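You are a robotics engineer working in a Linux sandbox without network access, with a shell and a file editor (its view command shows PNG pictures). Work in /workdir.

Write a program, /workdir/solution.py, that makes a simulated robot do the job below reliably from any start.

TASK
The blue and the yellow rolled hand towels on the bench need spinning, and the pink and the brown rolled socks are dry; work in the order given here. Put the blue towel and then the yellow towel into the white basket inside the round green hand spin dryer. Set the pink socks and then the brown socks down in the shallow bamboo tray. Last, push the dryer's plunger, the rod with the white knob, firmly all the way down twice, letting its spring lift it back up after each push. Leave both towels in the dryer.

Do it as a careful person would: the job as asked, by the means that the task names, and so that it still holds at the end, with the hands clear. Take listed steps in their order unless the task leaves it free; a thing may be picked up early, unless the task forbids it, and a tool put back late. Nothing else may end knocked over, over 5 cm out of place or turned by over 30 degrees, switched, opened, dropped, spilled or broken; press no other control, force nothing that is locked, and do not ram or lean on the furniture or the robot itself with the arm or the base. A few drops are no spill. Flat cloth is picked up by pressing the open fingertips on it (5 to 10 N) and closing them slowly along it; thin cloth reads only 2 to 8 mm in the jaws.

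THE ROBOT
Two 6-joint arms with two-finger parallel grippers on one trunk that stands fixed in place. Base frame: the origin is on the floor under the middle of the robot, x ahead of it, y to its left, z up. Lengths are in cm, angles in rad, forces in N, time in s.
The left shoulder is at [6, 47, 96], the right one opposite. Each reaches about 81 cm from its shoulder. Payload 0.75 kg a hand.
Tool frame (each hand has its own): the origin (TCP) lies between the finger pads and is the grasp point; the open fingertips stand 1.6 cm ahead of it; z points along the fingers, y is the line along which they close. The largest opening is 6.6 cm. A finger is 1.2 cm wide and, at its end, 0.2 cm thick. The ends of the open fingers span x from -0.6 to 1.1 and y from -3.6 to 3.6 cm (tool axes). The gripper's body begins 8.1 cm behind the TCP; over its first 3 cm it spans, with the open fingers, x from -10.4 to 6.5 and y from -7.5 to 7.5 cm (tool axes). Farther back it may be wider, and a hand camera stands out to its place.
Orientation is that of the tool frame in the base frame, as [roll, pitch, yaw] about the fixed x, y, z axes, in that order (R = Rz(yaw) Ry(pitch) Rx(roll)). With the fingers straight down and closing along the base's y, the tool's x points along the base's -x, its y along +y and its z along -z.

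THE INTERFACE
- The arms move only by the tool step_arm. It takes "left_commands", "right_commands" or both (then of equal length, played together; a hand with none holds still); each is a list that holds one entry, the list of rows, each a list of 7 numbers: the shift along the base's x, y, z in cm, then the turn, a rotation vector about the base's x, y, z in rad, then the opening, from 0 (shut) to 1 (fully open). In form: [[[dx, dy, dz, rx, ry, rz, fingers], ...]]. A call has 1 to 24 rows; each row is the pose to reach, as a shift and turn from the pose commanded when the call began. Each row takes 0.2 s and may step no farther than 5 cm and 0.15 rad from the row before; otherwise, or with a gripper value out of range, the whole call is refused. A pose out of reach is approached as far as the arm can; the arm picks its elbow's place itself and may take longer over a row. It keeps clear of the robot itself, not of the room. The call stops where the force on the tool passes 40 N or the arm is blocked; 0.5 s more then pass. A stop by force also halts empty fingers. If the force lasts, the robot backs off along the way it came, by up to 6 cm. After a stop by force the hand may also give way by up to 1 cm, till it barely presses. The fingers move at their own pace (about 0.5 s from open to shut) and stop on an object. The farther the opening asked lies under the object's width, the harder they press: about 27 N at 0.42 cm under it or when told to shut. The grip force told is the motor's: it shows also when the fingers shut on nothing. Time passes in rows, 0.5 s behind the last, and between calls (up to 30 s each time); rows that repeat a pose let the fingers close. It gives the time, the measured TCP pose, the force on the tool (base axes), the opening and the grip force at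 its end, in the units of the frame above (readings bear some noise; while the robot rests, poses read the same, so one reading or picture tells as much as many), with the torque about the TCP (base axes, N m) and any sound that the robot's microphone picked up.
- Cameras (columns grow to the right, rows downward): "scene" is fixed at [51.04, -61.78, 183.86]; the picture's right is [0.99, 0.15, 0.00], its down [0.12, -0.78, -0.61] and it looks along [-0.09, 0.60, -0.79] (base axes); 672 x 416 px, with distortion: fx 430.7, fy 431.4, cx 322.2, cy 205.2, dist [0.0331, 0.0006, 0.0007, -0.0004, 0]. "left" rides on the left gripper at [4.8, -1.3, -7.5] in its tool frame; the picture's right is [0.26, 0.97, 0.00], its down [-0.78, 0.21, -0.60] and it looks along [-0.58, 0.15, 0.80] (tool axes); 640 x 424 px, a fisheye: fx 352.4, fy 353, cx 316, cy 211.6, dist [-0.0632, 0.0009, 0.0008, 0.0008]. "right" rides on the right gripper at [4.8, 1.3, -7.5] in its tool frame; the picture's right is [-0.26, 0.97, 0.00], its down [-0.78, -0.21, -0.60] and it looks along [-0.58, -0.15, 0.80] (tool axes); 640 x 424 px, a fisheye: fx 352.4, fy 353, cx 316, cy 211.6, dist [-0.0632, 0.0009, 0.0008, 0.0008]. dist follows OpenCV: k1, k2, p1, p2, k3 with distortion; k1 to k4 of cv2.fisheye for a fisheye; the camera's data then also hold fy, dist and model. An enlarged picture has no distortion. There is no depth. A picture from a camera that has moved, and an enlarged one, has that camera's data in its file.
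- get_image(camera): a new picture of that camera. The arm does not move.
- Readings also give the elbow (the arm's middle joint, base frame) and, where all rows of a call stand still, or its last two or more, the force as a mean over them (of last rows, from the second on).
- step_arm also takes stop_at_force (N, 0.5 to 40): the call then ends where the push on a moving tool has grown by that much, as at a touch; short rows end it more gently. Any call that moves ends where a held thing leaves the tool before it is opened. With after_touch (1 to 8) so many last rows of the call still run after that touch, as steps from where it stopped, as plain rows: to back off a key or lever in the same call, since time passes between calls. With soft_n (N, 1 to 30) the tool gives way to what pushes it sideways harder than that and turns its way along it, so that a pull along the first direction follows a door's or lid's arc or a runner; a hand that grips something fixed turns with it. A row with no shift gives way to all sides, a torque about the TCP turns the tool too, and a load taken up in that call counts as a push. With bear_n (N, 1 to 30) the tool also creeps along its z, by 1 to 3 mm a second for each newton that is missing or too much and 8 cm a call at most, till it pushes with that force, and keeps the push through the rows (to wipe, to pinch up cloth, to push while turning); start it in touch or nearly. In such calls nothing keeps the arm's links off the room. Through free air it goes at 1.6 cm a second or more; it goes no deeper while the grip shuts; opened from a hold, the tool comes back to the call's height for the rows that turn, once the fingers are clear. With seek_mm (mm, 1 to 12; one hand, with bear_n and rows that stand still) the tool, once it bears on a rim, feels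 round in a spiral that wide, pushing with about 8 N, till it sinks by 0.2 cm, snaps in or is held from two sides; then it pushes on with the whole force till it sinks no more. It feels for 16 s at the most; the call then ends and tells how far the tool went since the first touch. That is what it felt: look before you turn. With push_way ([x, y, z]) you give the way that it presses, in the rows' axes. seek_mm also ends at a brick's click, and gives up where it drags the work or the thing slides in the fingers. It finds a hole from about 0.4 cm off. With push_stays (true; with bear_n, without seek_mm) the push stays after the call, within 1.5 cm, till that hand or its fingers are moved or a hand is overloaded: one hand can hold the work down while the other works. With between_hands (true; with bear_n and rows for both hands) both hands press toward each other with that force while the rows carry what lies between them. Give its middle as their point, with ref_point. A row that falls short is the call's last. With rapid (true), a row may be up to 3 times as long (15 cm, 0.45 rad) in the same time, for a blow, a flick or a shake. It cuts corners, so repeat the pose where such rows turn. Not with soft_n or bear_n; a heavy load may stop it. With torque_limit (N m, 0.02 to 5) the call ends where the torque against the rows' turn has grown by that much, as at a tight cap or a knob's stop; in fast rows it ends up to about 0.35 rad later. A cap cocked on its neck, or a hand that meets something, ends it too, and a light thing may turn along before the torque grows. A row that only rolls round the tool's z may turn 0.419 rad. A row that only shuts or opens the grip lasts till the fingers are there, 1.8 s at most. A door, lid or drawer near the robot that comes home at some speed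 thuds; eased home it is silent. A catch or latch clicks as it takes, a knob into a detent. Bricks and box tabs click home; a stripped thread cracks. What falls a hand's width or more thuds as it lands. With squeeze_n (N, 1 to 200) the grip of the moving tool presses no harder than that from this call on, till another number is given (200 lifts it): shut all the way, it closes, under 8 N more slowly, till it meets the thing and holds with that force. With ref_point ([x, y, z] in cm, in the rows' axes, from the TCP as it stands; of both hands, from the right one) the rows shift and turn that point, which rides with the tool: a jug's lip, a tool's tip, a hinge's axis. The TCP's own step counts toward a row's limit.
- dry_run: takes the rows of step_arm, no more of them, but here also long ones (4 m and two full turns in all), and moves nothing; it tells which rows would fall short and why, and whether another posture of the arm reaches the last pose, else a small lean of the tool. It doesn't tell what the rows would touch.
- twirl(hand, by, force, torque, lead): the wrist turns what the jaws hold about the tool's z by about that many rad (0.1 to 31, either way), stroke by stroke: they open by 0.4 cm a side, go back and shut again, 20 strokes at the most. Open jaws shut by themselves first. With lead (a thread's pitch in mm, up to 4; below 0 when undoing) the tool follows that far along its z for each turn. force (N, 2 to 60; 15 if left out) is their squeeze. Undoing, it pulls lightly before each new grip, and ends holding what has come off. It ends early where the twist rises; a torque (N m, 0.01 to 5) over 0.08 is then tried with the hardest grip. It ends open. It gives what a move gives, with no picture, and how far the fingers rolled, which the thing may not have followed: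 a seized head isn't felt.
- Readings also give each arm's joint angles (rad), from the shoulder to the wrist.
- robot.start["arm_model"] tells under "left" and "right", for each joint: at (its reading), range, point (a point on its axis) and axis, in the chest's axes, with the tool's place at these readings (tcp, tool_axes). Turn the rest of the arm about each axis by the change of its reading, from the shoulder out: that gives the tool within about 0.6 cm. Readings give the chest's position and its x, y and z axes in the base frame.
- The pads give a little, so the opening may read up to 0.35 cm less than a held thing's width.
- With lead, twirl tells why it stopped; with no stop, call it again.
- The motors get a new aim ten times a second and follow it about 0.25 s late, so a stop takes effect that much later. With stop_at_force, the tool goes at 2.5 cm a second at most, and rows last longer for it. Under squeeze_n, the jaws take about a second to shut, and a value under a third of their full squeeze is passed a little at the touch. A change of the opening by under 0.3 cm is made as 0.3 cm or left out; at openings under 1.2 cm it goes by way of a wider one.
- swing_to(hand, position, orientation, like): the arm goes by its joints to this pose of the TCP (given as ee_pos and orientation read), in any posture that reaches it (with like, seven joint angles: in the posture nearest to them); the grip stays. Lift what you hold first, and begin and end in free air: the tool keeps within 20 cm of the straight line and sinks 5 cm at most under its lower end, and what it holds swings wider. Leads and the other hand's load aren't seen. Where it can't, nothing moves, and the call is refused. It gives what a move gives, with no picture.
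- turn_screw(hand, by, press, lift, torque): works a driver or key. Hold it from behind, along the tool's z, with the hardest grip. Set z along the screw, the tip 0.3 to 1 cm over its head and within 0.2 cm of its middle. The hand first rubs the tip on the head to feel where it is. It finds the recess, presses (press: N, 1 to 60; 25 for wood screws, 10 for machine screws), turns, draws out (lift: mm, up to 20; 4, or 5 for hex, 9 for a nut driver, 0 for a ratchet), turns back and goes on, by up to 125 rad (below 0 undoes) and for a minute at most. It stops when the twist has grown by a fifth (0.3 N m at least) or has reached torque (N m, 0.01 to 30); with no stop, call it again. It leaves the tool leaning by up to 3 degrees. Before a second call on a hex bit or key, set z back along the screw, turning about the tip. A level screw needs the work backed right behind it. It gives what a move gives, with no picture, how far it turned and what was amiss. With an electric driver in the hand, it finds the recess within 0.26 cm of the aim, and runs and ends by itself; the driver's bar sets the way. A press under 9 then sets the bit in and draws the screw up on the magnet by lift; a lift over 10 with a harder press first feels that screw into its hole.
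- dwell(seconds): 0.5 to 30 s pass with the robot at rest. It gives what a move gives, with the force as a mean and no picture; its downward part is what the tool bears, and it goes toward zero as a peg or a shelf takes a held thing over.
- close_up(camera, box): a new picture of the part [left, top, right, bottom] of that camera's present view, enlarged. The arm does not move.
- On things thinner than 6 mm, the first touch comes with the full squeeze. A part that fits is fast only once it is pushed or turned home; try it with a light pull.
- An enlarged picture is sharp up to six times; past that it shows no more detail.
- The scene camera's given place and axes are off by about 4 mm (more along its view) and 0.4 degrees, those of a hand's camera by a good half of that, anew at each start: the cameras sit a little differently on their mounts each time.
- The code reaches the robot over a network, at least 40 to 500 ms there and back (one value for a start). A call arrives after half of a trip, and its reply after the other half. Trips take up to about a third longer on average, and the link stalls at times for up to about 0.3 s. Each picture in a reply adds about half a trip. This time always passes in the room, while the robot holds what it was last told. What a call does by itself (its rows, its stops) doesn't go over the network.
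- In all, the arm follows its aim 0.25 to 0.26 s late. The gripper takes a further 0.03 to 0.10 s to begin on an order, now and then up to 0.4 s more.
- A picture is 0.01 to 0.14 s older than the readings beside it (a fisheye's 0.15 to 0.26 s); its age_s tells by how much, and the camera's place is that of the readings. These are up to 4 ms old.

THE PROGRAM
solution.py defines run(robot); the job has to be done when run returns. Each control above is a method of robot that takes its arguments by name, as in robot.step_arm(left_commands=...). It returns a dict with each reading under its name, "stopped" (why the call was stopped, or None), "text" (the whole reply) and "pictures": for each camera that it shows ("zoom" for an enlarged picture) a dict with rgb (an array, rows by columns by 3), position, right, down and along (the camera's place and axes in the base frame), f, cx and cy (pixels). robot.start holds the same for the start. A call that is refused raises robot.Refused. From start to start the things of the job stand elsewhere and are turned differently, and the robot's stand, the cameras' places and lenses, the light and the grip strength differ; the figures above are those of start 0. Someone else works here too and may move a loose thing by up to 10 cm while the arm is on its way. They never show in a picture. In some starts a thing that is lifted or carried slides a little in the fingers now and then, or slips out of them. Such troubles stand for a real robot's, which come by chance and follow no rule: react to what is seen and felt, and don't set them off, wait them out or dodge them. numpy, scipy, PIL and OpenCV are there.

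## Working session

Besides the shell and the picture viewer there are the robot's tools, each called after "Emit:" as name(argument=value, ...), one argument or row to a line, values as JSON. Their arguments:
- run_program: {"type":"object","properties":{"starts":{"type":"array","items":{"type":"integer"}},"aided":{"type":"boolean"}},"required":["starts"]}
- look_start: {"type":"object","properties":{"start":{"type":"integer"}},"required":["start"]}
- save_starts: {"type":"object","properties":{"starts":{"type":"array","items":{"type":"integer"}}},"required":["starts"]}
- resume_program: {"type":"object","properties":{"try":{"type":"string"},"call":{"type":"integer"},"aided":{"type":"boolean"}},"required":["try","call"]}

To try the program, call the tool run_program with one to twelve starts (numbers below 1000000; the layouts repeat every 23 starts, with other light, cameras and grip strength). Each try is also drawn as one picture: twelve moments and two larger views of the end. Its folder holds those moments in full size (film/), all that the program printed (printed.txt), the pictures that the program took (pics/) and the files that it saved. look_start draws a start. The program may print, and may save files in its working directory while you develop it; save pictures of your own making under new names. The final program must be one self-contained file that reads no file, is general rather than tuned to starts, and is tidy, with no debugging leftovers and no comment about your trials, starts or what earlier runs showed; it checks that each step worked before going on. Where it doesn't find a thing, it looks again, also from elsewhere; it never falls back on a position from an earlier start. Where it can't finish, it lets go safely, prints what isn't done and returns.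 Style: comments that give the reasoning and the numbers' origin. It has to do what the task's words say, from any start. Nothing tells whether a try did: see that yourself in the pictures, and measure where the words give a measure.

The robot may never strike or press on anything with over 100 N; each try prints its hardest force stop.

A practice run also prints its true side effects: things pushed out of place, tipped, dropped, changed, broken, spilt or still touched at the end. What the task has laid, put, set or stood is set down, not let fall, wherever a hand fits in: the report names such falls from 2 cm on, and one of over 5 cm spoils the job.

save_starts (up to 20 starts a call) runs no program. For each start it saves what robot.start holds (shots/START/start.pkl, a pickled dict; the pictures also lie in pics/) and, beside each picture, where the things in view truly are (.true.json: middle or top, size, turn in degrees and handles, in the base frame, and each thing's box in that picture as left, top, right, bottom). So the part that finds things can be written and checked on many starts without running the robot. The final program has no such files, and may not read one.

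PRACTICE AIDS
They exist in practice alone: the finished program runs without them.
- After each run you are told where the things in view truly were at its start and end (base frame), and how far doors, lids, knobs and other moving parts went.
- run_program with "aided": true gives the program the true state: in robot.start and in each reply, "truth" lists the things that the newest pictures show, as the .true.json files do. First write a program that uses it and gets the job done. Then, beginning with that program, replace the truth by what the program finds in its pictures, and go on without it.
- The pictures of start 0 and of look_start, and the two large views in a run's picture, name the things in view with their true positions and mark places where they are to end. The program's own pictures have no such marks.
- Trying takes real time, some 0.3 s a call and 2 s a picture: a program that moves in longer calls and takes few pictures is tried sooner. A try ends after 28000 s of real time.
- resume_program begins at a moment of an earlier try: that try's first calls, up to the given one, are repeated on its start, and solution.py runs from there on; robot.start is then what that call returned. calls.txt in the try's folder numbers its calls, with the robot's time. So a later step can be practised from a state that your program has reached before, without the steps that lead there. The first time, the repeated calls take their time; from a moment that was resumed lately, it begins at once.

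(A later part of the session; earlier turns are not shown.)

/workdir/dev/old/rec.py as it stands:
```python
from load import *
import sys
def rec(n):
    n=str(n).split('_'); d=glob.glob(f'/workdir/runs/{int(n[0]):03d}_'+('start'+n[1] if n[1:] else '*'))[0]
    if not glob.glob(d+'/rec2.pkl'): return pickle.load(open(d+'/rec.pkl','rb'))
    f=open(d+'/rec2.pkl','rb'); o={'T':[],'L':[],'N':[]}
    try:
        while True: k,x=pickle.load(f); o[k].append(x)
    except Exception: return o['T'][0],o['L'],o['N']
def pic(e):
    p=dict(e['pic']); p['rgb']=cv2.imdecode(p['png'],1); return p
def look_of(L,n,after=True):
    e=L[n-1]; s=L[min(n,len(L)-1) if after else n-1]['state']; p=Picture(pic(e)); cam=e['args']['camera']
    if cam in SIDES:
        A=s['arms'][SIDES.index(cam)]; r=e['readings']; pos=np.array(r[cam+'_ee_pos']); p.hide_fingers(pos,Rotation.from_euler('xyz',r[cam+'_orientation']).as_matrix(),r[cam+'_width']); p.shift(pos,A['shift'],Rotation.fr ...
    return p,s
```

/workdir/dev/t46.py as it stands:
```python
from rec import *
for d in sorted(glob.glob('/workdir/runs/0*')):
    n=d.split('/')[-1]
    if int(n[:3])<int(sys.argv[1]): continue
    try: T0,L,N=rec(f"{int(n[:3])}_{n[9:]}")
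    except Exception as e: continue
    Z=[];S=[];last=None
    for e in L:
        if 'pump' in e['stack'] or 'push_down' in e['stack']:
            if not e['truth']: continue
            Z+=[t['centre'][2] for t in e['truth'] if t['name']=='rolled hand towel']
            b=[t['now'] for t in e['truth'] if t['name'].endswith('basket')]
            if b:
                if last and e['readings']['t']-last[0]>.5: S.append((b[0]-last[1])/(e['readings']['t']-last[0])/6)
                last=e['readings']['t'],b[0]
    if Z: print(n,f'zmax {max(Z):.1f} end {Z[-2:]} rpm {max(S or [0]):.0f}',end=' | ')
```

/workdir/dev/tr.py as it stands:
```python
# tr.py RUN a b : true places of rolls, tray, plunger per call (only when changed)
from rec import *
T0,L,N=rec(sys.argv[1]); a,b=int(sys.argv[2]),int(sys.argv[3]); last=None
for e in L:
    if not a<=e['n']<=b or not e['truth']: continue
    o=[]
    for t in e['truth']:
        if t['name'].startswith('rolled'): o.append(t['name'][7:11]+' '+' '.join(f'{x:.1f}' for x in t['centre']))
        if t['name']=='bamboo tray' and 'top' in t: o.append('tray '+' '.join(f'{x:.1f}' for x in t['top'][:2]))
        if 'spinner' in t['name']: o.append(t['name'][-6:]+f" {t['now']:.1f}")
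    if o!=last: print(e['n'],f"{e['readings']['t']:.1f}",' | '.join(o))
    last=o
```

Emit:
run_program(
  starts=[204,212,213,214,215,216,217,218,219,220,221,222],
  aided=true,
)

```text
start 204: the program ran to its end; ended at 251 s after 145 calls; force stops 2, the hardest at 40 N; side effects: none; picture: runs/035_start204/film.png
truly, at the start (base frame, cm): rolled hand towel middle [40.0, -13.0, 87.1], turned -90.0 degrees; hand spin dryer middle [43.4, -41.0, 95.0], turned 91.0 degrees; rolled hand towel middle [68.7, -14.6, 87.1], turned -2.0 degrees; rolled sock pair middle [37.7, -1.6, 87.7], turned 70.0 degrees; bamboo tray top [57.0, 10.0, 85.4], turned -90.0 degrees; rolled sock pair middle [44.8, 22.5, 87.7], turned -173.0 degrees; spinner plunger middle [43.2, -25.8, 105.5], slid to -0.0 (shut 0.0, open 7.0); hand spinner basket middle [43.4, -42.3, 94.7], turned to -0.0 degrees (shut 0.0, open 360.0)
truly, at the end (base frame, cm): rolled hand towel middle [44.3, -47.5, 92.1]; hand spin dryer middle [43.4, -41.0, 95.0], turned 91.0 degrees; rolled hand towel middle [43.8, -36.6, 92.1]; rolled sock pair middle [57.5, 13.7, 88.3]; bamboo tray top [57.0, 10.0, 85.4], turned -90.0 degrees; rolled sock pair middle [56.9, 5.1, 88.3]; spinner plunger middle [43.2, -25.8, 105.5], slid to -0.0 (shut 0.0, open 7.0); hand spinner basket middle [43.4, -42.3, 94.7], turned to 34194.1 degrees (shut 0.0, open 360.0)
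truly, parts that move: spinner plunger slides from 0 (shut) to 70 (open) mm: -0 at the start, -0 to 70 on the way, -0 at the end; hand spinner basket turns from 0 (shut) to 360 (open) degrees: -0 at the start, -0.5 to 34194.1 on the way, 34194.1 at the end; ultrasonic cleaner start button slides from 0 (shut) to 3 (open) mm: -0 at the start, -0 to -0 on the way, -0 at the end; hot towel cabinet switch turns from -10 (shut) to 10 (open) degrees: -10 at the start, -10 to -10 on the way, -10 at the end; hot towel cabinet door turns from 0 (shut) to 100 (open) degrees: 0 at the start, 0 to 0 on the way, 0 at the end; ultrasonic cleaner lid turns from 0 (shut) to 105 (open) degrees: -0 at the start, -0 to -0 on the way, -0 at the end
[145] Done.

start 212: the program ran to its end; ended at 216 s after 128 calls; force stops 2, the hardest at 40 N; side effects: none; picture: runs/035_start212/film.png
truly, at the start (base frame, cm): rolled hand towel middle [38.0, -10.0, 87.1], turned 77.0 degrees; hand spin dryer middle [45.5, -36.3, 95.0], turned -90.0 degrees; rolled hand towel middle [65.1, -17.4, 87.1], turned 26.0 degrees; rolled sock pair middle [42.8, 6.3, 87.7], turned 161.0 degrees; bamboo tray top [57.0, 10.0, 85.4], turned -90.0 degrees; rolled sock pair middle [35.1, 20.7, 87.7], turned 90.0 degrees; spinner plunger middle [45.5, -51.5, 105.5], slid to -0.0 (shut 0.0, open 7.0); hand spinner basket middle [45.5, -35.0, 94.7], turned to -0.0 degrees (shut 0.0, open 360.0)
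truly, at the end (base frame, cm): rolled hand towel middle [40.6, -32.2, 92.1]; hand spin dryer middle [45.5, -36.3, 95.0], turned -90.0 degrees; rolled hand towel middle [50.8, -33.8, 92.1]; rolled sock pair middle [58.3, 4.7, 88.3]; rolled sock pair middle [56.7, 12.5, 88.3]; spinner plunger middle [45.5, -51.5, 105.5], slid to -0.0 (shut 0.0, open 7.0); hand spinner basket middle [45.5, -35.0, 94.7], turned to 36599.9 degrees (shut 0.0, open 360.0)
truly, parts that move: spinner plunger slides from 0 (shut) to 70 (open) mm: -0 at the start, -0 to 70 on the way, -0 at the end; hand spinner basket turns from 0 (shut) to 360 (open) degrees: -0 at the start, -0 to 36599.9 on the way, 36599.9 at the end; ultrasonic cleaner start button slides from 0 (shut) to 3 (open) mm: -0 at the start, -0 to -0 on the way, -0 at the end; hot towel cabinet door turns from 0 (shut) to 100 (open) degrees: 0 at the start, 0 to 0 on the way, 0 at the end; ultrasonic cleaner lid turns from 0 (shut) to 105 (open) degrees: -0 at the start, -0 to -0 on the way, -0 at the end; hot towel cabinet switch turns from -10 (shut) to 10 (open) degrees: -10 at the start, -10 to -10 on the way, -10 at the end
[128] Done.

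start 213: the program ran to its end; ended at 238 s after 135 calls; force stops 1, the hardest at 40 N; side effects: none; picture: runs/035_start213/film.png
truly, at the start (base frame, cm): rolled hand towel middle [31.1, 7.1, 87.1], turned 13.0 degrees; hand spin dryer middle [40.5, -21.3, 95.0], turned -90.0 degrees; rolled hand towel middle [51.8, 8.2, 87.1], turned 58.0 degrees; rolled sock pair middle [33.4, 22.1, 87.7], turned 129.0 degrees; bamboo tray top [52.0, 25.0, 85.4], turned -90.0 degrees; rolled sock pair middle [33.1, 34.5, 87.7], turned -102.0 degrees; spinner plunger middle [40.5, -36.5, 105.5], slid to -0.0 (shut 0.0, open 7.0); hand spinner basket middle [40.5, -20.0, 94.7], turned to -0.0 degrees (shut 0.0, open 360.0); bamboo tray middle [52.0, 25.0, 85.9], turned -90.0 degrees
truly, at the end (base frame, cm): rolled hand towel middle [39.4, -25.5, 92.1]; hand spin dryer middle [40.5, -21.3, 95.0], turned -90.0 degrees; rolled hand towel middle [44.0, -16.3, 92.1]; rolled sock pair middle [52.1, 20.9, 88.3]; bamboo tray top [52.0, 25.0, 85.4], turned -90.0 degrees; rolled sock pair middle [51.9, 28.1, 88.3]; spinner plunger middle [40.5, -36.5, 105.5], slid to -0.0 (shut 0.0, open 7.0); hand spinner basket middle [40.5, -20.0, 94.7], turned to 31703.1 degrees (shut 0.0, open 360.0); bamboo tray middle [52.0, 25.0, 85.9], turned -90.0 degrees
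truly, parts that move: spinner plunger slides from 0 (shut) to 70 (open) mm: -0 at the start, -0 to 70 on the way, -0 at the end; hand spinner basket turns from 0 (shut) to 360 (open) degrees: -0 at the start, -0 to 31703.1 on the way, 31703.1 at the end; ultrasonic cleaner start button slides from 0 (shut) to 3 (open) mm: -0 at the start, -0 to -0 on the way, -0 at the end; hot towel cabinet door turns from 0 (shut) to 100 (open) degrees: 0 at the start, 0 to 0 on the way, 0 at the end; hot towel cabinet switch turns from -10 (shut) to 10 (open) degrees: -10 at the start, -10 to -10 on the way, -10 at the end; ultrasonic cleaner lid turns from 0 (shut) to 105 (open) degrees: -0 at the start, -0 to -0 on the way, -0 at the end
[135] Done.

start 214: the program ran to its end; ended at 250 s after 128 calls; force stops 2, the hardest at 40 N; side effects: none; picture: runs/035_start214/film.png
truly, at the start (base frame, cm): rolled hand towel middle [42.2, -0.1, 87.1], turned 135.0 degrees; hand spin dryer middle [45.5, -26.3, 95.0], turned -90.0 degrees; rolled hand towel middle [57.1, 4.4, 87.1], turned 82.0 degrees; rolled sock pair middle [38.0, 19.8, 87.7], turned -89.0 degrees; bamboo tray top [57.0, 20.0, 85.4], turned -90.0 degrees; rolled sock pair middle [37.5, 30.6, 87.7], turned -41.0 degrees; spinner plunger middle [45.5, -41.5, 105.5], slid to -0.0 (shut 0.0, open 7.0); hand spinner basket middle [45.5, -25.0, 94.7], turned to -0.0 degrees (shut 0.0, open 360.0)
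truly, at the end (base frame, cm): rolled hand towel middle [40.3, -26.4, 92.1]; hand spin dryer middle [45.5, -26.3, 95.0], turned -90.0 degrees; rolled hand towel middle [50.7, -22.8, 92.1]; rolled sock pair middle [57.3, 23.3, 88.3]; bamboo tray top [57.0, 20.0, 85.4], turned -90.0 degrees; rolled sock pair middle [57.2, 14.7, 88.3]; spinner plunger middle [45.5, -41.5, 105.5], slid to -0.0 (shut 0.0, open 7.0); hand spinner basket middle [45.5, -25.0, 94.7], turned to 40575.7 degrees (shut 0.0, open 360.0)
truly, parts that move: spinner plunger slides from 0 (shut) to 70 (open) mm: -0 at the start, -0 to 70 on the way, -0 at the end; hand spinner basket turns from 0 (shut) to 360 (open) degrees: -0 at the start, -0 to 40575.7 on the way, 40575.7 at the end; hot towel cabinet switch turns from -10 (shut) to 10 (open) degrees: -10 at the start, -10 to -10 on the way, -10 at the end; ultrasonic cleaner start button slides from 0 (shut) to 3 (open) mm: -0 at the start, -0 to -0 on the way, -0 at the end; hot towel cabinet door turns from 0 (shut) to 100 (open) degrees: 0 at the start, 0 to 0 on the way, 0 at the end
[31] deliver yellow: the yellow roll is no longer there
[128] Done.

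start 215: the program ran to its end; ended at 261 s after 146 calls; force stops 2, the hardest at 40 N; side effects: none; picture: runs/035_start215/film.png
truly, at the start (base frame, cm): rolled hand towel middle [33.9, 4.2, 87.1], turned -77.0 degrees; hand spin dryer middle [40.5, -21.3, 95.0], turned -90.0 degrees; rolled hand towel middle [52.0, 6.0, 87.1], turned -159.0 degrees; rolled sock pair middle [33.9, 14.4, 87.7], turned -94.0 degrees; bamboo tray top [52.0, 25.0, 85.4], turned -90.0 degrees; rolled sock pair middle [38.6, 24.6, 87.7], turned -20.0 degrees; spinner plunger middle [40.5, -36.5, 105.5], slid to -0.0 (shut 0.0, open 7.0); hand spinner basket middle [40.5, -20.0, 94.7], turned to -0.0 degrees (shut 0.0, open 360.0); bamboo tray middle [52.0, 25.0, 85.9], turned -90.0 degrees
truly, at the end (base frame, cm): rolled hand towel middle [41.9, -14.6, 92.1]; hand spin dryer middle [40.5, -21.3, 95.0], turned -90.0 degrees; rolled hand towel middle [42.4, -25.1, 92.1]; rolled sock pair middle [52.3, 29.4, 88.3]; bamboo tray top [52.0, 25.0, 85.4], turned -90.0 degrees; rolled sock pair middle [52.1, 21.3, 88.3]; spinner plunger middle [40.5, -36.5, 105.5], slid to -0.0 (shut 0.0, open 7.0); hand spinner basket middle [40.5, -20.0, 94.7], turned to 35917.6 degrees (shut 0.0, open 360.0); bamboo tray middle [52.0, 25.0, 85.9], turned -90.0 degrees
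truly, parts that move: spinner plunger slides from 0 (shut) to 70 (open) mm: -0 at the start, -0 to 70 on the way, -0 at the end; hand spinner basket turns from 0 (shut) to 360 (open) degrees: -0 at the start, -0 to 35917.6 on the way, 35917.6 at the end; hot towel cabinet door turns from 0 (shut) to 100 (open) degrees: 0 at the start, 0 to 0 on the way, 0 at the end; hot towel cabinet switch turns from -10 (shut) to 10 (open) degrees: -10 at the start, -10 to -10 on the way, -10 at the end; ultrasonic cleaner start button slides from 0 (shut) to 3 (open) mm: -0 at the start, -0 to -0 on the way, -0 at the end; ultrasonic cleaner lid turns from 0 (shut) to 105 (open) degrees: -0 at the start, -0 to -0 on the way, -0 at the end
[31] deliver yellow: the yellow roll is no longer there
[146] Done.

start 216: the program ran to its end; ended at 225 s after 133 calls; force stops 0; side effects: none; picture: runs/035_start216/film.png
truly, at the start (base frame, cm): rolled hand towel middle [34.5, -5.1, 87.1], turned 91.0 degrees; hand spin dryer middle [40.5, -31.3, 95.0], turned -90.0 degrees; rolled hand towel middle [54.1, -4.1, 87.1], turned 120.0 degrees; rolled sock pair middle [37.2, 6.0, 87.7], turned 91.0 degrees; bamboo tray top [52.0, 15.0, 85.4], turned -90.0 degrees; rolled sock pair middle [38.1, 17.9, 87.7], turned -62.0 degrees; spinner plunger middle [40.5, -46.5, 105.5], slid to -0.0 (shut 0.0, open 7.0); hand spinner basket middle [40.5, -30.0, 94.7], turned to -0.0 degrees (shut 0.0, open 360.0)
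truly, at the end (base frame, cm): rolled hand towel middle [40.9, -34.8, 92.1]; hand spin dryer middle [40.5, -31.3, 95.0], turned -90.0 degrees; rolled hand towel middle [39.9, -25.2, 92.1]; rolled sock pair middle [52.3, 20.2, 88.3]; bamboo tray top [52.0, 15.0, 85.4], turned -90.0 degrees; rolled sock pair middle [52.3, 11.9, 88.3]; spinner plunger middle [40.5, -46.5, 105.5], slid to -0.0 (shut 0.0, open 7.0); hand spinner basket middle [40.5, -30.0, 94.7], turned to 35357.2 degrees (shut 0.0, open 360.0)
truly, parts that move: spinner plunger slides from 0 (shut) to 70 (open) mm: -0 at the start, -0 to 70 on the way, -0 at the end; hand spinner basket turns from 0 (shut) to 360 (open) degrees: -0 at the start, -0 to 35357.2 on the way, 35357.2 at the end; ultrasonic cleaner start button slides from 0 (shut) to 3 (open) mm: -0 at the start, -0 to -0 on the way, -0 at the end; hot towel cabinet switch turns from -10 (shut) to 10 (open) degrees: -10 at the start, -10 to -10 on the way, -10 at the end; hot towel cabinet door turns from 0 (shut) to 100 (open) degrees: 0 at the start, 0 to 0 on the way, 0 at the end; ultrasonic cleaner lid turns from 0 (shut) to 105 (open) degrees: -0 at the start, -0 to -0 on the way, -0 at the end
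[53] deliver pink: the pink roll is no longer there
[133] Done.

start 217: the program ran to its end; ended at 267 s after 140 calls; force stops 0; side effects: none; picture: runs/035_start217/film.png
truly, at the start (base frame, cm): rolled hand towel middle [49.5, 2.5, 87.1], turned 25.0 degrees; hand spin dryer middle [52.7, -29.2, 95.0], turned 87.0 degrees; rolled hand towel middle [61.6, 1.5, 87.1], turned -145.0 degrees; rolled sock pair middle [53.3, 18.4, 87.7], turned 178.0 degrees; bamboo tray top [67.0, 20.0, 85.4], turned -90.0 degrees; rolled sock pair middle [51.4, 34.8, 87.7], turned -97.0 degrees; spinner plunger middle [53.3, -14.0, 105.5], slid to -0.0 (shut 0.0, open 7.0); hand spinner basket middle [52.6, -30.5, 94.7], turned to -0.0 degrees (shut 0.0, open 360.0)
truly, at the end (base frame, cm): rolled hand towel middle [50.4, -35.5, 92.1]; hand spin dryer middle [52.7, -29.2, 95.0], turned 87.0 degrees; rolled hand towel middle [54.9, -25.3, 92.2]; rolled sock pair middle [68.4, 25.5, 88.3]; bamboo tray top [67.0, 20.0, 85.4], turned -90.0 degrees; rolled sock pair middle [66.2, 16.9, 88.3]; spinner plunger middle [53.4, -14.0, 105.5], slid to -0.0 (shut 0.0, open 7.0); hand spinner basket middle [52.6, -30.5, 94.7], turned to 45085.9 degrees (shut 0.0, open 360.0)
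truly, parts that move: spinner plunger slides from 0 (shut) to 70 (open) mm: -0 at the start, -0 to 70 on the way, -0 at the end; hand spinner basket turns from 0 (shut) to 360 (open) degrees: -0 at the start, -0.2 to 45085.9 on the way, 45085.9 at the end; hot towel cabinet switch turns from -10 (shut) to 10 (open) degrees: -10 at the start, -10 to -10 on the way, -10 at the end; hot towel cabinet door turns from 0 (shut) to 100 (open) degrees: 0 at the start, 0 to 0 on the way, 0 at the end; ultrasonic cleaner start button slides from 0 (shut) to 3 (open) mm: -0 at the start, -0 to -0 on the way, -0 at the end
[140] Done.

start 218: the program ran to its end; ended at 324 s after 158 calls; force stops 0; side effects: none; picture: runs/035_start218/film.png
truly, at the start (base frame, cm): rolled hand towel middle [42.2, 16.7, 87.1], turned 83.0 degrees; hand spin dryer middle [45.5, -6.3, 95.0], turned -90.0 degrees; rolled hand towel middle [69.7, 21.2, 87.1], turned -16.0 degrees; rolled sock pair middle [39.0, 31.6, 87.7], turned 140.0 degrees; bamboo tray top [57.0, 40.0, 85.4], turned -90.0 degrees; rolled sock pair middle [36.9, 43.2, 87.7], turned 116.0 degrees; spinner plunger middle [45.5, -21.5, 105.5], slid to -0.0 (shut 0.0, open 7.0); wristwatch middle [45.0, -65.0, 85.5], turned 0.0 degrees
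truly, at the end (base frame, cm): rolled hand towel middle [49.8, -2.6, 92.1]; hand spin dryer middle [45.5, -6.3, 95.0], turned -90.0 degrees; rolled hand towel middle [40.5, -7.5, 92.1]; rolled sock pair middle [57.6, 43.3, 88.3]; bamboo tray top [57.0, 40.0, 85.4], turned -90.0 degrees; rolled sock pair middle [57.4, 35.7, 88.3]; spinner plunger middle [45.5, -21.5, 105.5], slid to -0.0 (shut 0.0, open 7.0); wristwatch middle [45.0, -65.0, 85.5], turned 0.0 degrees
truly, parts that move: spinner plunger slides from 0 (shut) to 70 (open) mm: -0 at the start, -0 to 70 on the way, -0 at the end; hand spinner basket turns from 0 (shut) to 360 (open) degrees: -0 at the start, -0 to 39719.4 on the way, 39719.4 at the end; hot towel cabinet switch turns from -10 (shut) to 10 (open) degrees: -10 at the start, -10 to -10 on the way, -10 at the end; ultrasonic cleaner start button slides from 0 (shut) to 3 (open) mm: -0 at the start, -0 to -0 on the way, -0 at the end; hot towel cabinet door turns from 0 (shut) to 100 (open) degrees: 0 at the start, 0 to 0 on the way, 0 at the end; ultrasonic cleaner lid turns from 0 (shut) to 105 (open) degrees: -0 at the start, -0 to -0 on the way, -0 at the end
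[158] Done.

start 219: the program ran to its end; ended at 317 s after 137 calls; force stops 2, the hardest at 40 N; side effects: none; picture: runs/035_start219/film.png
truly, at the start (base frame, cm): rolled hand towel middle [38.6, 6.9, 87.1], turned -144.0 degrees; hand spin dryer middle [40.5, -21.3, 95.0], turned -90.0 degrees; rolled hand towel middle [58.5, 6.7, 87.1], turned -46.0 degrees; rolled sock pair middle [37.8, 19.1, 87.7], turned 92.0 degrees; bamboo tray top [52.0, 25.0, 85.4], turned -90.0 degrees; rolled sock pair middle [36.1, 29.1, 87.7], turned 68.0 degrees; spinner plunger middle [40.5, -36.5, 105.5], slid to -0.0 (shut 0.0, open 7.0); hand spinner basket middle [40.5, -20.0, 94.7], turned to -0.0 degrees (shut 0.0, open 360.0); bamboo tray middle [52.0, 25.0, 85.9], turned -90.0 degrees
truly, at the end (base frame, cm): rolled hand towel middle [43.1, -25.1, 92.1]; hand spin dryer middle [40.5, -21.3, 95.0], turned -90.0 degrees; rolled hand towel middle [37.7, -15.6, 92.1]; rolled sock pair middle [51.5, 28.8, 88.3]; bamboo tray top [52.0, 25.0, 85.4], turned -90.0 degrees; rolled sock pair middle [51.0, 21.2, 88.3]; spinner plunger middle [40.5, -36.5, 105.5], slid to -0.0 (shut 0.0, open 7.0); hand spinner basket middle [40.5, -20.0, 94.7], turned to 33542.4 degrees (shut 0.0, open 360.0); bamboo tray middle [52.0, 25.0, 85.9], turned -90.0 degrees
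truly, parts that move: spinner plunger slides from 0 (shut) to 70 (open) mm: -0 at the start, -0 to 70 on the way, -0 at the end; hand spinner basket turns from 0 (shut) to 360 (open) degrees: -0 at the start, -0 to 33542.4 on the way, 33542.4 at the end; hot towel cabinet switch turns from -10 (shut) to 10 (open) degrees: -10 at the start, -10 to -10 on the way, -10 at the end; hot towel cabinet door turns from 0 (shut) to 100 (open) degrees: 0 at the start, 0 to 0 on the way, 0 at the end; ultrasonic cleaner start button slides from 0 (shut) to 3 (open) mm: -0 at the start, -0 to -0 on the way, -0 at the end; ultrasonic cleaner lid turns from 0 (shut) to 105 (open) degrees: -0 at the start, -0 to -0 on the way, -0 at the end
[137] Done.

start 220: the program ran to its end; ended at 342 s after 188 calls; force stops 5, the hardest at 40 N; side effects: none; picture: runs/035_start220/film.png
truly, at the start (base frame, cm): rolled hand towel middle [44.5, 16.2, 87.1], turned 59.0 degrees; hand spin dryer middle [40.5, -11.3, 95.0], turned -90.0 degrees; rolled hand towel middle [63.1, 15.9, 87.1], turned -145.0 degrees; rolled sock pair middle [30.4, 32.3, 87.7], turned 3.0 degrees; bamboo tray top [52.0, 35.0, 85.4], turned -90.0 degrees; rolled sock pair middle [32.6, 45.6, 87.7], turned -157.0 degrees; spinner plunger middle [40.5, -26.5, 105.5], slid to -0.0 (shut 0.0, open 7.0); wristwatch middle [40.0, -70.0, 85.5], turned 0.0 degrees; bamboo tray middle [52.0, 35.0, 85.9], turned -90.0 degrees; hand spinner basket middle [40.5, -10.0, 94.7], turned to -0.0 degrees (shut 0.0, open 360.0)
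truly, at the end (base frame, cm): rolled hand towel middle [44.5, -13.4, 92.1]; hand spin dryer middle [40.2, -11.0, 95.0], turned -89.0 degrees; rolled hand towel middle [39.8, -4.4, 92.1]; rolled sock pair middle [53.3, 38.3, 88.3]; bamboo tray top [52.0, 35.0, 85.4], turned -90.0 degrees; rolled sock pair middle [53.0, 31.6, 88.3]; spinner plunger middle [40.4, -26.2, 105.5], slid to -0.0 (shut 0.0, open 7.0); wristwatch middle [40.0, -70.0, 85.5], turned 0.0 degrees; bamboo tray middle [52.0, 35.0, 85.9], turned -90.0 degrees; hand spinner basket middle [40.2, -9.7, 94.7], turned to 39360.0 degrees (shut 0.0, open 360.0)
truly, parts that move: spinner plunger slides from 0 (shut) to 70 (open) mm: -0 at the start, -0 to 70 on the way, -0 at the end; hand spinner basket turns from 0 (shut) to 360 (open) degrees: -0 at the start, -32.3 to 39360 on the way, 39360 at the end; hot towel cabinet door turns from 0 (shut) to 100 (open) degrees: 0 at the start, 0 to 0 on the way, 0 at the end; hot towel cabinet switch turns from -10 (shut) to 10 (open) degrees: -10 at the start, -10 to -10 on the way, -10 at the end; ultrasonic cleaner start button slides from 0 (shut) to 3 (open) mm: -0 at the start, -0 to -0 on the way, -0 at the end; ultrasonic cleaner lid turns from 0 (shut) to 105 (open) degrees: -0 at the start, -0 to -0 on the way, -0 at the end
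[58] deliver yellow: stopped in row 5 (left hand): the force on the tool passed its limit at 40 N (the readings are from after the stop); the commanded pose is now the measure
[59] stopped in row 1 (left hand): the force on the tool passed its limit at 40 N (the readings are from after the stop); the commanded pose is now the measured one
[61] deliver yellow: stopped in row 4 (left hand): the force on the tool passed its limit at 40 N (the readings are from after the stop); the commanded pose is now the measure
[188] Done.

start 221: the program ran to its end; ended at 257 s after 129 calls; force stops 2, the hardest at 40 N; side effects: none; picture: runs/035_start221/film.png
truly, at the start (base frame, cm): rolled hand towel middle [37.7, -11.0, 87.1], turned -55.0 degrees; hand spin dryer middle [45.5, -36.3, 95.0], turned -90.0 degrees; rolled hand towel middle [54.5, -7.7, 87.1], turned 93.0 degrees; rolled sock pair middle [37.5, 4.7, 87.7], turned -62.0 degrees; bamboo tray top [57.0, 10.0, 85.4], turned -90.0 degrees; rolled sock pair middle [42.7, 17.3, 87.7], turned 162.0 degrees; spinner plunger middle [45.5, -51.5, 105.5], slid to -0.0 (shut 0.0, open 7.0); hand spinner basket middle [45.5, -35.0, 94.7], turned to -0.0 degrees (shut 0.0, open 360.0)
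truly, at the end (base frame, cm): rolled hand towel middle [40.2, -32.9, 92.1]; hand spin dryer middle [45.5, -36.3, 95.0], turned -90.0 degrees; rolled hand towel middle [51.0, -33.6, 92.1]; rolled sock pair middle [57.9, 14.3, 88.3]; bamboo tray top [57.0, 10.0, 85.4], turned -90.0 degrees; rolled sock pair middle [57.5, 6.3, 88.3]; spinner plunger middle [45.5, -51.5, 105.5], slid to -0.0 (shut 0.0, open 7.0); hand spinner basket middle [45.5, -35.0, 94.7], turned to 26384.1 degrees (shut 0.0, open 360.0)
truly, parts that move: spinner plunger slides from 0 (shut) to 70 (open) mm: -0 at the start, -0 to 69.8 on the way, -0 at the end; hand spinner basket turns from 0 (shut) to 360 (open) degrees: -0 at the start, -0 to 26384.1 on the way, 26384.1 at the end; ultrasonic cleaner start button slides from 0 (shut) to 3 (open) mm: -0 at the start, -0 to -0 on the way, -0 at the end; hot towel cabinet switch turns from -10 (shut) to 10 (open) degrees: -10 at the start, -10 to -10 on the way, -10 at the end; hot towel cabinet door turns from 0 (shut) to 100 (open) degrees: 0 at the start, 0 to 0 on the way, 0 at the end
[9] deliver blue: the blue roll is no longer there
[129] Done.

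start 222: the program ran to its end; ended at 199 s after 116 calls; force stops 2, the hardest at 40 N; side effects: none; picture: runs/035_start222/film.png
truly, at the start (base frame, cm): rolled hand towel middle [43.2, -9.5, 87.1], turned -116.0 degrees; hand spin dryer middle [40.5, -36.3, 95.0], turned -90.0 degrees; rolled hand towel middle [58.0, -7.1, 87.1], turned -103.0 degrees; rolled sock pair middle [37.0, 11.2, 87.7], turned -156.0 degrees; bamboo tray top [52.0, 10.0, 85.4], turned -90.0 degrees; rolled sock pair middle [43.0, 25.8, 87.7], turned -88.0 degrees; spinner plunger middle [40.5, -51.5, 105.5], slid to -0.0 (shut 0.0, open 7.0); hand spinner basket middle [40.5, -35.0, 94.7], turned to -0.0 degrees (shut 0.0, open 360.0)
truly, at the end (base frame, cm): rolled hand towel middle [36.4, -38.2, 92.1]; hand spin dryer middle [40.5, -36.3, 95.0], turned -90.0 degrees; rolled hand towel middle [44.0, -31.1, 92.1]; rolled sock pair middle [52.5, 14.6, 88.3]; bamboo tray top [52.0, 10.0, 85.4], turned -90.0 degrees; rolled sock pair middle [53.0, 6.6, 88.3]; spinner plunger middle [40.5, -51.5, 105.5], slid to -0.0 (shut 0.0, open 7.0); hand spinner basket middle [40.5, -35.0, 94.7], turned to 32335.6 degrees (shut 0.0, open 360.0)
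truly, parts that move: spinner plunger slides from 0 (shut) to 70 (open) mm: -0 at the start, -0 to 68.9 on the way, -0 at the end; hand spinner basket turns from 0 (shut) to 360 (open) degrees: -0 at the start, -0.1 to 32335.6 on the way, 32335.6 at the end; hot towel cabinet switch turns from -10 (shut) to 10 (open) degrees: -10 at the start, -10 to -10 on the way, -10 at the end; hot towel cabinet door turns from 0 (shut) to 100 (open) degrees: 0 at the start, 0 to 0 on the way, 0 at the end; ultrasonic cleaner start button slides from 0 (shut) to 3 (open) mm: -0 at the start, -0 to -0 on the way, -0 at the end; ultrasonic cleaner lid turns from 0 (shut) to 105 (open) degrees: -0 at the start, -0 to -0 on the way, -0 at the end
[116] Done.
```

```bash
cd /workdir/dev; python3 r.py 35_220 1 75 v | cut -c1-170; python3 tr.py 35_220 50 66 | cut -c1-200; python3 t52.py 35 | tail -12; python3 t46.py 35
```

```text
1 0s survey/pictures/scene_picture unsure=bl,br,ye,pi tray(51.80 35.00 1.57) tub(39.5 -10.7)
2 0s survey/glance/scene_picture bl(44.1 16.0) ye(62.8 15.3) pi(29.8 32.4) br(32.6 45.8) unsure=
      plan_view c4.0  pos 31.6 -7.3 122.7
      plan_view c1.2  pos 30.7 -33.8 128.0
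3 4s travel/travel_to/travel rx6 at 30.9 -33.9 127.7 w6.6 F -10 -2 -20
4 4s inspect/look/hand_picture r shift -0.2 -0.6 0.0 twist -0.5 0.3 0.0
5 4s locate/glance/scene_picture
      plan_release c11.2 2.67 1.39 2.10 -0.23 -0.49 0.29 pos 42.1 -9.4 92.8
      plan_release c1.7 2.71 -1.52 -2.23 0.31 -0.22 -0.30 pos 42.2 -12.2 92.8
      plan_grasp c0.0 0.02 0.05 0.00 0.20 0.03 pos 44.1 16.0 87.3
      plan_grasp c0.0 0.00 -0.00 0.00 0.20 0.00 pos 44.1 16.0 87.3
      plan_grasp c17.0 0.45 0.80 -1.69 0.93 0.75 pos 42.7 16.9 88.4
      plan_grasp c29.2 0.45 -0.80 4.67 0.99 -0.68 pos 40.1 18.4 88.5
      plan_view c0.5  pos 37.0 25.4 111.2
6 8s travel/go_home/travel rx6 at 29.8 -47.6 115.9 w6.6 F 11 1 10
7 10s travel/travel_to/travel lx7 at 36.8 25.5 111.1 w6.6 F -16 10 -13
8 10s inspect/look/hand_picture l shift -0.4 1.1 0.0 twist -0.8 -0.1 -1.9 bl(43.9 15.9) ye(62.7 15.2) pi(29.9 32.4) br(32.5 45.0)
      plan_release c22.0 3.70 1.02 2.05 -0.32 -0.59 0.24 pos 43.2 -9.7 92.8
      plan_release c1.7 -3.14 -0.27 -1.31 -0.31 -0.23 0.30 pos 36.4 -11.0 92.8
      plan_grasp c0.0 0.00 0.01 -0.01 0.20 0.01 pos 43.9 15.9 87.3
      plan_grasp c0.0 -0.00 -0.00 -0.03 0.20 0.00 pos 43.9 15.8 87.3
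      plan_grasp c16.2 0.45 0.80 -1.05 0.86 0.78 pos 43.0 16.5 88.4
      plan_grasp c26.7 0.45 -0.80 3.50 0.98 -0.73 pos 40.9 17.7 88.5
9 15s travel/travel_to/travel lx6 at 44.3 15.8 95.5 w6.6 F -4 4 2
10 15s look_again/look/hand_picture l shift -0.3 0.6 0.0 twist -2.8 0.7 -2.2 bl(43.8 16.0) ye(62.6 15.0)
      plan_grasp c0.0 -0.00 -0.00 -0.03 0.20 0.00 pos 43.9 16.0 87.3
11 17s deliver/pick/move_to lx3 at 43.9 16.0 91.4 w6.6 F 4 -2 5
12 17s look_again/look/hand_picture l shift -0.3 0.4 0.0 twist -3.1 0.4 -2.5 bl(43.7 16.4) ye(62.7 15.3)
      plan_grasp c0.0 -0.00 -0.00 -0.03 0.20 0.00 pos 43.7 16.4 87.3
13 18s pick/close_on/move_to lx2 at 43.6 16.6 91.2 w6.6 F 18 -16 -0
14 20s close_on/settle_at/move_to lx5 at 43.8 16.2 87.8 w6.6 F 4 -2 6
15 21s close_on/settle_at/move_to lx1 at 43.7 16.2 87.1 w6.6 F 2 -2 6
16 24s pick/close_on/set_fingers lx1 at 43.6 16.3 86.8 w1.5 F -1 0 3
17 25s pick/close_on/move_to lx6 at 43.5 16.4 95.2 w1.3 F -1 -0 -10
      plan_release c20.2 -2.05 -1.54 1.99 0.12 -0.58 -0.16 pos 37.5 -12.3 92.8
      plan_relay c0.7 -11.93 2.23 0.79 0.12 -0.12 0.26 0.04 0.00 -0.61 pos 31.6 14.3 87.6
18 31s travel/travel_to/travel lx14 at 31.7 14.3 95.7 w1.3 F 14 -16 -1
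19 31s put_down/glance/scene_picture
20 31s put_down/look/hand_picture l shift -0.5 0.6 0.0 twist -2.5 0.6 -2.7
      plan_relay c0.7 -12.00 1.60 0.77 0.12 -0.05 0.25 0.06 0.00 -0.60 pos 31.5 13.7 87.6
21 33s lay_down/travel_to/travel lx3 at 31.9 13.4 92.0 w1.3 F 3 -1 6
22 35s lay_down/settle_at/move_to lx4 at 31.4 13.7 87.6 w1.3 F 3 -3 6
23 37s put_down/lay_down/set_fingers lx1 at 31.3 13.7 87.5 w5.2 F -2 2 -1
24 38s put_down/lay_down/move_to lx5 at 31.8 13.3 91.1 w5.2 F -1 -0 -11
25 38s locate/glance/scene_picture
      plan_release c21.5 3.63 0.72 2.03 -0.29 -0.59 0.25 pos 43.1 -10.0 92.8
      plan_release c1.7 -3.01 -0.68 -1.25 -0.30 -0.21 0.30 pos 36.6 -11.4 92.8
      plan_grasp c0.0 0.00 0.00 -0.00 0.20 -0.00 pos 31.5 13.7 87.3
      plan_grasp c0.0 0.00 -0.00 0.00 0.20 -0.00 pos 31.5 13.7 87.3
      plan_grasp c0.6 0.01 -0.06 -0.00 0.16 0.59 pos 31.5 13.7 87.3
      plan_grasp c0.6 0.00 0.06 0.00 0.21 -0.59 pos 31.5 13.7 87.3
      plan_release c1.9 -1.95 2.54 -2.18 -0.31 -0.27 0.32 pos 37.6 -8.2 92.8
      plan_release c9.4 3.57 0.51 -0.83 0.22 0.03 -0.22 pos 43.1 -10.2 92.8
26 46s travel/go_home/travel lx19 at 29.5 47.5 115.7 w5.2 F 1 -0 -7
27 52s travel/travel_to/travel rx21 at 27.5 10.3 95.1 w6.6 F -5 -24 -3
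28 52s look_again/look/hand_picture r shift -0.3 0.3 0.0 twist -1.9 -1.6 3.6 bl(31.7 12.8)
      plan_grasp c0.5 -0.01 0.09 0.00 0.20 -0.54 pos 31.7 12.8 87.3
29 54s deliver/pick/move_to rx3 at 29.5 11.5 91.4 w6.6 F -8 -26 -4
30 54s look_again/look/hand_picture r shift -0.3 0.2 0.0 twist -1.8 -2.2 3.4 bl(31.7 12.7)
      plan_grasp c0.5 -0.01 0.09 0.00 0.20 -0.53 pos 31.7 12.8 87.3
31 56s close_on/settle_at/move_to rx4 at 31.7 12.6 87.3 w6.6 F -10 -27 -0
32 59s pick/close_on/set_fingers rx1 at 31.8 12.8 87.4 w1.5 F -10 -29 -1
33 61s pick/close_on/move_to rx6 at 27.8 10.0 94.8 w1.3 F 8 27 0
      plan_release c1.8 -1.99 -2.49 2.17 0.31 -0.27 -0.31 pos 37.6 -13.2 92.8
34 66s travel/travel_to/travel rx17 at 36.6 -14.1 110.0 w1.3 F 3 2 5
35 66s put_down/glance/scene_picture
36 66s put_down/look/hand_picture r shift -1.1 -0.2 0.0 twist -1.0 -0.4 2.4
      plan_release c1.8 -2.04 -2.46 2.15 0.31 -0.27 -0.31 pos 37.5 -13.2 92.8
37 70s lay_down/travel_to/travel rx8 at 38.7 -12.8 96.5 w1.3 F -21 -23 -8
38 72s lay_down/settle_at/move_to rx4 at 37.3 -13.0 92.7 w1.3 F 20 22 2
39 72s put_down/lay_down/set_fingers rx1 at 37.2 -13.1 92.5 w5.2 F 16 18 0
40 74s put_down/lay_down/move_to rx3 at 38.7 -12.8 96.7 w5.2 F -21 -24 -8
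41 77s put_down/travel_to/travel rx6 at 36.3 -14.2 109.5 w5.2 F -1 -3 -11
      plan_view c0.2  pos 36.7 -11.9 115.1
42 79s travel/travel_to/travel rx5 at 36.9 -12.0 115.2 w6.6 F 18 16 14
43 79s inspect/look/hand_picture r shift -0.5 -0.4 0.0 twist 0.2 -1.3 1.4 bl(37.2 -13.7) ye(62.4 14.0) unsure=
44 79s locate/glance/scene_picture
      plan_release c13.1 3.37 0.76 1.71 -0.39 -0.47 0.34 pos 42.8 -10.0 92.8
      plan_release c1.7 2.81 0.75 1.86 -0.27 -0.18 0.00 pos 42.3 -10.0 92.8
45 79s locate/glance/scene_picture
      plan_release c13.1 3.22 0.68 1.67 -0.40 -0.46 0.22 pos 42.7 -10.1 92.8
      plan_release c1.6 2.47 1.50 -0.77 0.26 -0.13 0.14 pos 41.9 -9.3 92.8
      plan_grasp c0.5 0.01 0.08 -0.30 0.20 0.51 pos 62.2 14.2 87.3
      plan_grasp c0.5 0.01 -0.08 0.30 0.20 -0.52 pos 62.2 14.2 87.3
      plan_grasp c510.7 -0.43 0.80 4.16 1.00 -0.77 pos 64.8 10.5 88.5
      plan_grasp c507.3 -0.42 -0.80 -4.39 0.98 0.75 pos 64.9 10.4 88.5
46 85s travel/go_home/travel rx11 at 29.7 -47.3 115.9 w6.6 F 11 0 8
47 88s travel/travel_to/travel lx15 at 59.2 17.4 95.0 w6.6 F -19 10 -2
48 88s look_again/look/hand_picture l shift -0.5 0.6 0.0 twist 0.7 1.8 -1.4 ye(62.8 16.0)
      plan_grasp c0.3 0.00 -0.07 0.26 0.20 -0.45 pos 62.7 16.2 87.3
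49 90s deliver/pick/move_to lx3 at 61.5 17.8 91.6 w6.6 F -26 12 -2
50 90s look_again/look/hand_picture l shift -0.4 0.5 0.0 twist 0.7 1.8 -1.5 ye(62.6 16.4)
      plan_grasp c0.3 0.01 -0.07 0.23 0.20 -0.42 pos 62.5 16.6 87.3
51 92s close_on/settle_at/move_to lx4 at 62.5 16.6 87.4 w6.6 F -28 14 0
52 95s pick/close_on/set_fingers lx1 at 62.6 16.5 87.2 w1.4 F -12 6 2
53 97s pick/close_on/move_to lx6 at 59.8 19.3 94.6 w1.3 F 25 -12 -1
      plan_release c6.1 3.06 0.03 1.86 -0.27 -0.50 0.43 pos 42.5 -10.5 92.8
      plan_relay c0.7 -12.00 1.18 0.94 -0.02 -0.42 -0.87 -0.17 -0.00 0.59 pos 31.6 13.5 87.6
54 102s travel/travel_to/travel lx12 at 41.7 -8.9 109.6 w1.3 F -13 26 -10
55 102s put_down/glance/scene_picture
56 102s put_down/look/hand_picture l shift -0.8 0.3 0.0 twist 0.7 0.0 -1.9
      plan_release c7.2 3.22 0.09 1.84 -0.28 -0.51 0.36 pos 42.6 -10.4 92.8
57 106s lay_down/travel_to/travel lx8 at 41.7 -10.7 96.9 w1.3 F -3 4 2
58 108s lay_down/settle_at/move_to lx5 at 42.2 -10.3 93.0 w1.3 F -2 6 -3 STOP
59 109s _run_code/recover/set_fingers rx1 at 29.4 -47.5 115.8 w6.6 F -2 -0 -1 STOP
60 110s _run_code/recover/set_fingers lx1 at 42.1 -10.1 92.0 w1.3 F 13 -22 5
61 111s _run_code/recover/move_to lx4 at 40.8 -8.8 93.8 w1.2 F -17 30 -5 STOP
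62 112s _run_code/recover/set_fingers rx1 at 29.4 -47.5 115.8 w6.6 F -1 -0 -1
63 113s _run_code/recover/set_fingers lx1 at 40.9 -8.9 93.9 w1.2 F 4 -6 5
64 114s _run_code/recover/move_to lx4 at 40.8 -9.2 97.3 w1.2 F -16 28 -7
65 118s start_afresh/go_home/travel lx12 at 45.1 9.9 122.4 w1.2 F 18 -19 17
66 122s start_afresh/go_home/travel lx12 at 29.6 46.7 117.5 w1.2 F 13 -1 10
67 122s _run_code/start_afresh/scene_picture
      plan_release c0.0 0.02 0.05 2.15 -0.00 -0.42 0.20 pos 43.4 12.4 87.6
68 125s lay_down/travel_to/travel lx13 at 42.9 31.3 105.8 w1.2 F 3 -0 6
69 128s lay_down/travel_to/travel lx12 at 43.7 12.4 92.6 w1.2 F 3 -2 6
70 130s lay_down/settle_at/move_to lx5 at 43.2 12.3 87.6 w1.2 F 2 -1 5
71 131s withdraw/lay_down/set_fingers lx1 at 43.2 12.3 87.6 w5.2 F 0 0 1
72 133s withdraw/lay_down/move_to lx5 at 43.5 12.6 91.3 w5.2 F -2 0 -10
73 137s withdraw/go_home/travel lx14 at 29.5 47.1 116.8 w5.2 F 3 -0 -8
74 137s locate/glance/scene_picture
      plan_release c9.4 3.16 0.46 1.83 -0.37 -0.45 0.08 pos 42.6 -10.3 92.8
      plan_release c1.6 2.42 1.67 -0.77 0.27 -0.13 0.10 pos 41.9 -9.1 92.8
      plan_grasp c0.0 0.01 0.06 0.08 0.19 -0.10 pos 43.5 12.3 87.3
      plan_grasp c0.0 0.00 -0.00 -0.04 0.20 0.02 pos 43.5 12.2 87.3
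      plan_grasp c38.4 0.45 -0.80 3.37 1.00 -0.51 pos 41.7 15.0 88.5
      plan_grasp c14.2 0.45 0.80 -0.50 0.99 0.65 pos 43.2 12.6 88.5
      plan_view c0.4  pos 37.1 25.3 111.1
75 141s travel/travel_to/travel lx8 at 37.1 25.3 112.1 w6.5 F -17 10 -14
50 90.3 hand 38.4 -13.1 92.1 | hand 63.1 15.9 87.1 | sock 30.4 32.3 87.7 | tray 52.0 35.0 | sock 32.6 45.6 87.7 | lunger -0.0 | basket 1.1
52 95.1 hand 38.4 -13.1 92.1 | hand 63.1 15.9 87.2 | sock 30.4 32.3 87.7 | tray 52.0 35.0 | sock 32.6 45.6 87.7 | lunger -0.0 | basket 1.1
53 97.0 hand 38.4 -13.1 92.1 | hand 60.3 18.6 94.5 | sock 30.4 32.3 87.7 | tray 52.0 35.0 | sock 32.6 45.6 87.7 | lunger -0.0 | basket 1.1
54 102.3 hand 38.4 -13.1 92.1 | hand 42.0 -9.6 109.5 | sock 30.4 32.3 87.7 | tray 52.0 35.0 | sock 32.6 45.6 87.7 | lunger -0.0 | basket 1.1
56 102.3 hand 38.4 -13.1 92.1 | hand 42.1 -9.7 109.6 | sock 30.4 32.3 87.7 | tray 52.0 35.0 | sock 32.6 45.6 87.7 | lunger -0.0 | basket 1.1
57 106.2 hand 38.4 -13.1 92.1 | hand 42.5 -11.1 96.8 | sock 30.4 32.3 87.7 | tray 52.0 35.0 | sock 32.6 45.6 87.7 | lunger -0.0 | basket 1.1
58 108.1 hand 37.1 -11.5 92.1 | hand 42.9 -10.7 92.9 | sock 30.4 32.3 87.7 | tray 52.0 35.0 | sock 32.6 45.6 87.7 | lunger -0.0 | basket -32.3
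59 109.0 hand 37.1 -11.5 92.0 | hand 42.9 -10.5 92.1 | sock 30.4 32.3 87.7 | tray 52.0 35.0 | sock 32.6 45.6 87.7 | lunger -0.0 | basket -31.8
60 109.8 hand 37.1 -11.5 92.0 | hand 42.9 -10.5 92.0 | sock 30.4 32.3 87.7 | tray 52.0 35.0 | sock 32.6 45.6 87.7 | lunger -0.0 | basket -31.8
61 111.3 hand 36.4 -11.4 92.1 | hand 41.6 -9.2 93.8 | sock 30.4 32.3 87.7 | tray 52.0 35.0 | sock 32.6 45.6 87.7 | lunger -0.0 | basket -26.9
62 112.2 hand 36.4 -11.4 92.1 | hand 41.6 -9.3 93.8 | sock 30.4 32.3 87.7 | tray 52.0 35.0 | sock 32.6 45.6 87.7 | lunger -0.0 | basket -26.9
64 114.4 hand 36.4 -11.4 92.1 | hand 41.5 -9.6 97.2 | sock 30.4 32.3 87.7 | tray 52.0 35.0 | sock 32.6 45.6 87.7 | lunger -0.0 | basket -26.9
65 118.4 hand 36.4 -11.4 92.1 | hand 46.0 9.6 122.3 | sock 30.4 32.3 87.7 | tray 52.0 35.0 | sock 32.6 45.6 87.7 | lunger -0.0 | basket -26.9
66 121.5 hand 36.4 -11.4 92.1 | hand 30.5 46.3 117.3 | sock 30.4 32.3 87.7 | tray 52.0 35.0 | sock 32.6 45.6 87.7 | lunger -0.0 | basket -26.9
035_start204 max6.8 off-0.0 prog0.67/+1N end17/-15N STOP | max7.0 off-0.0 prog1.37/+2N end18/-14N STOP
035_start212 max7.0 off-0.0 prog1.03/+2N end15/-18N STOP | max7.0 off-0.0 prog1.30/+2N end16/-17N STOP
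035_start213 max7.0 off-0.1 prog1.14/-1N end11/-12N STOP | max7.0 off-0.1 prog1.38/+1N end40/+16N
035_start214 max7.0 off-0.0 prog1.34/+0N end12/-16N STOP | max7.0 off-0.0 prog1.29/+0N end11/-15N STOP
035_start215 max6.9 off+0.0 prog1.38/+1N end15/-12N STOP | max7.0 off+0.0 prog0.64/+1N end14/-15N STOP
035_start216 max7.0 off-0.1 prog1.06/+1N end36/+12N | max7.0 off-0.1 prog1.16/+0N end37/+14N
035_start217 max7.0 off-0.2 prog1.19/+1N end35/+10N | max7.0 off-0.2 prog1.06/-0N end36/+10N
035_start218 max7.0 off-0.3 prog1.35/+2N end38/+10N | max7.0 off-0.4 prog1.65/-0N end38/+10N
035_start219 max7.0 off+0.1 prog1.40/+2N end8/-20N STOP | max7.0 off+0.1 prog0.94/-1N end9/-14N STOP
035_start220 max7.0 off-0.1 prog1.38/+0N end9/-15N STOP | max7.0 off-0.1 prog1.31/+0N end9/-20N STOP
035_start221 max6.9 off+0.1 prog1.05/+0N end15/-17N STOP | max7.0 off+0.1 prog1.03/+2N end15/-19N STOP
035_start222 max6.9 off-0.2 prog1.32/+3N end17/-15N STOP | max6.8 off-0.1 prog0.85/+1N end17/-13N STOP
035_start204 zmax 92.3 end [92.1, 92.1] rpm 307 | 035_start212 zmax 92.2 end [92.1, 92.1] rpm 337 | 035_start213 zmax 92.2 end [92.1, 92.1] rpm 312 | 035_start214 zmax 92.2 end [92.1, 92.1] rpm 329 | 035_start215 zmax 92.2 end [92.1, 92.1] rpm 326 | 035_start216 zmax 92.2 end [92.1, 92.1] rpm 313 | 035_start217 zmax 92.2 end [92.1, 92.2] rpm 317 | 035_start218 zmax 92.2 end [92.1, 92.1] rpm 328 | 035_start219 zmax 92.2 end [92.1, 92.1] rpm 330 | 035_start220 zmax 92.2 end [92.1, 92.1] rpm 337 | 035_start221 zmax 92.2 end [92.1, 92.1] rpm 292 | 035_start222 zmax 92.2 end [92.1, 92.1] rpm 309 | 
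```

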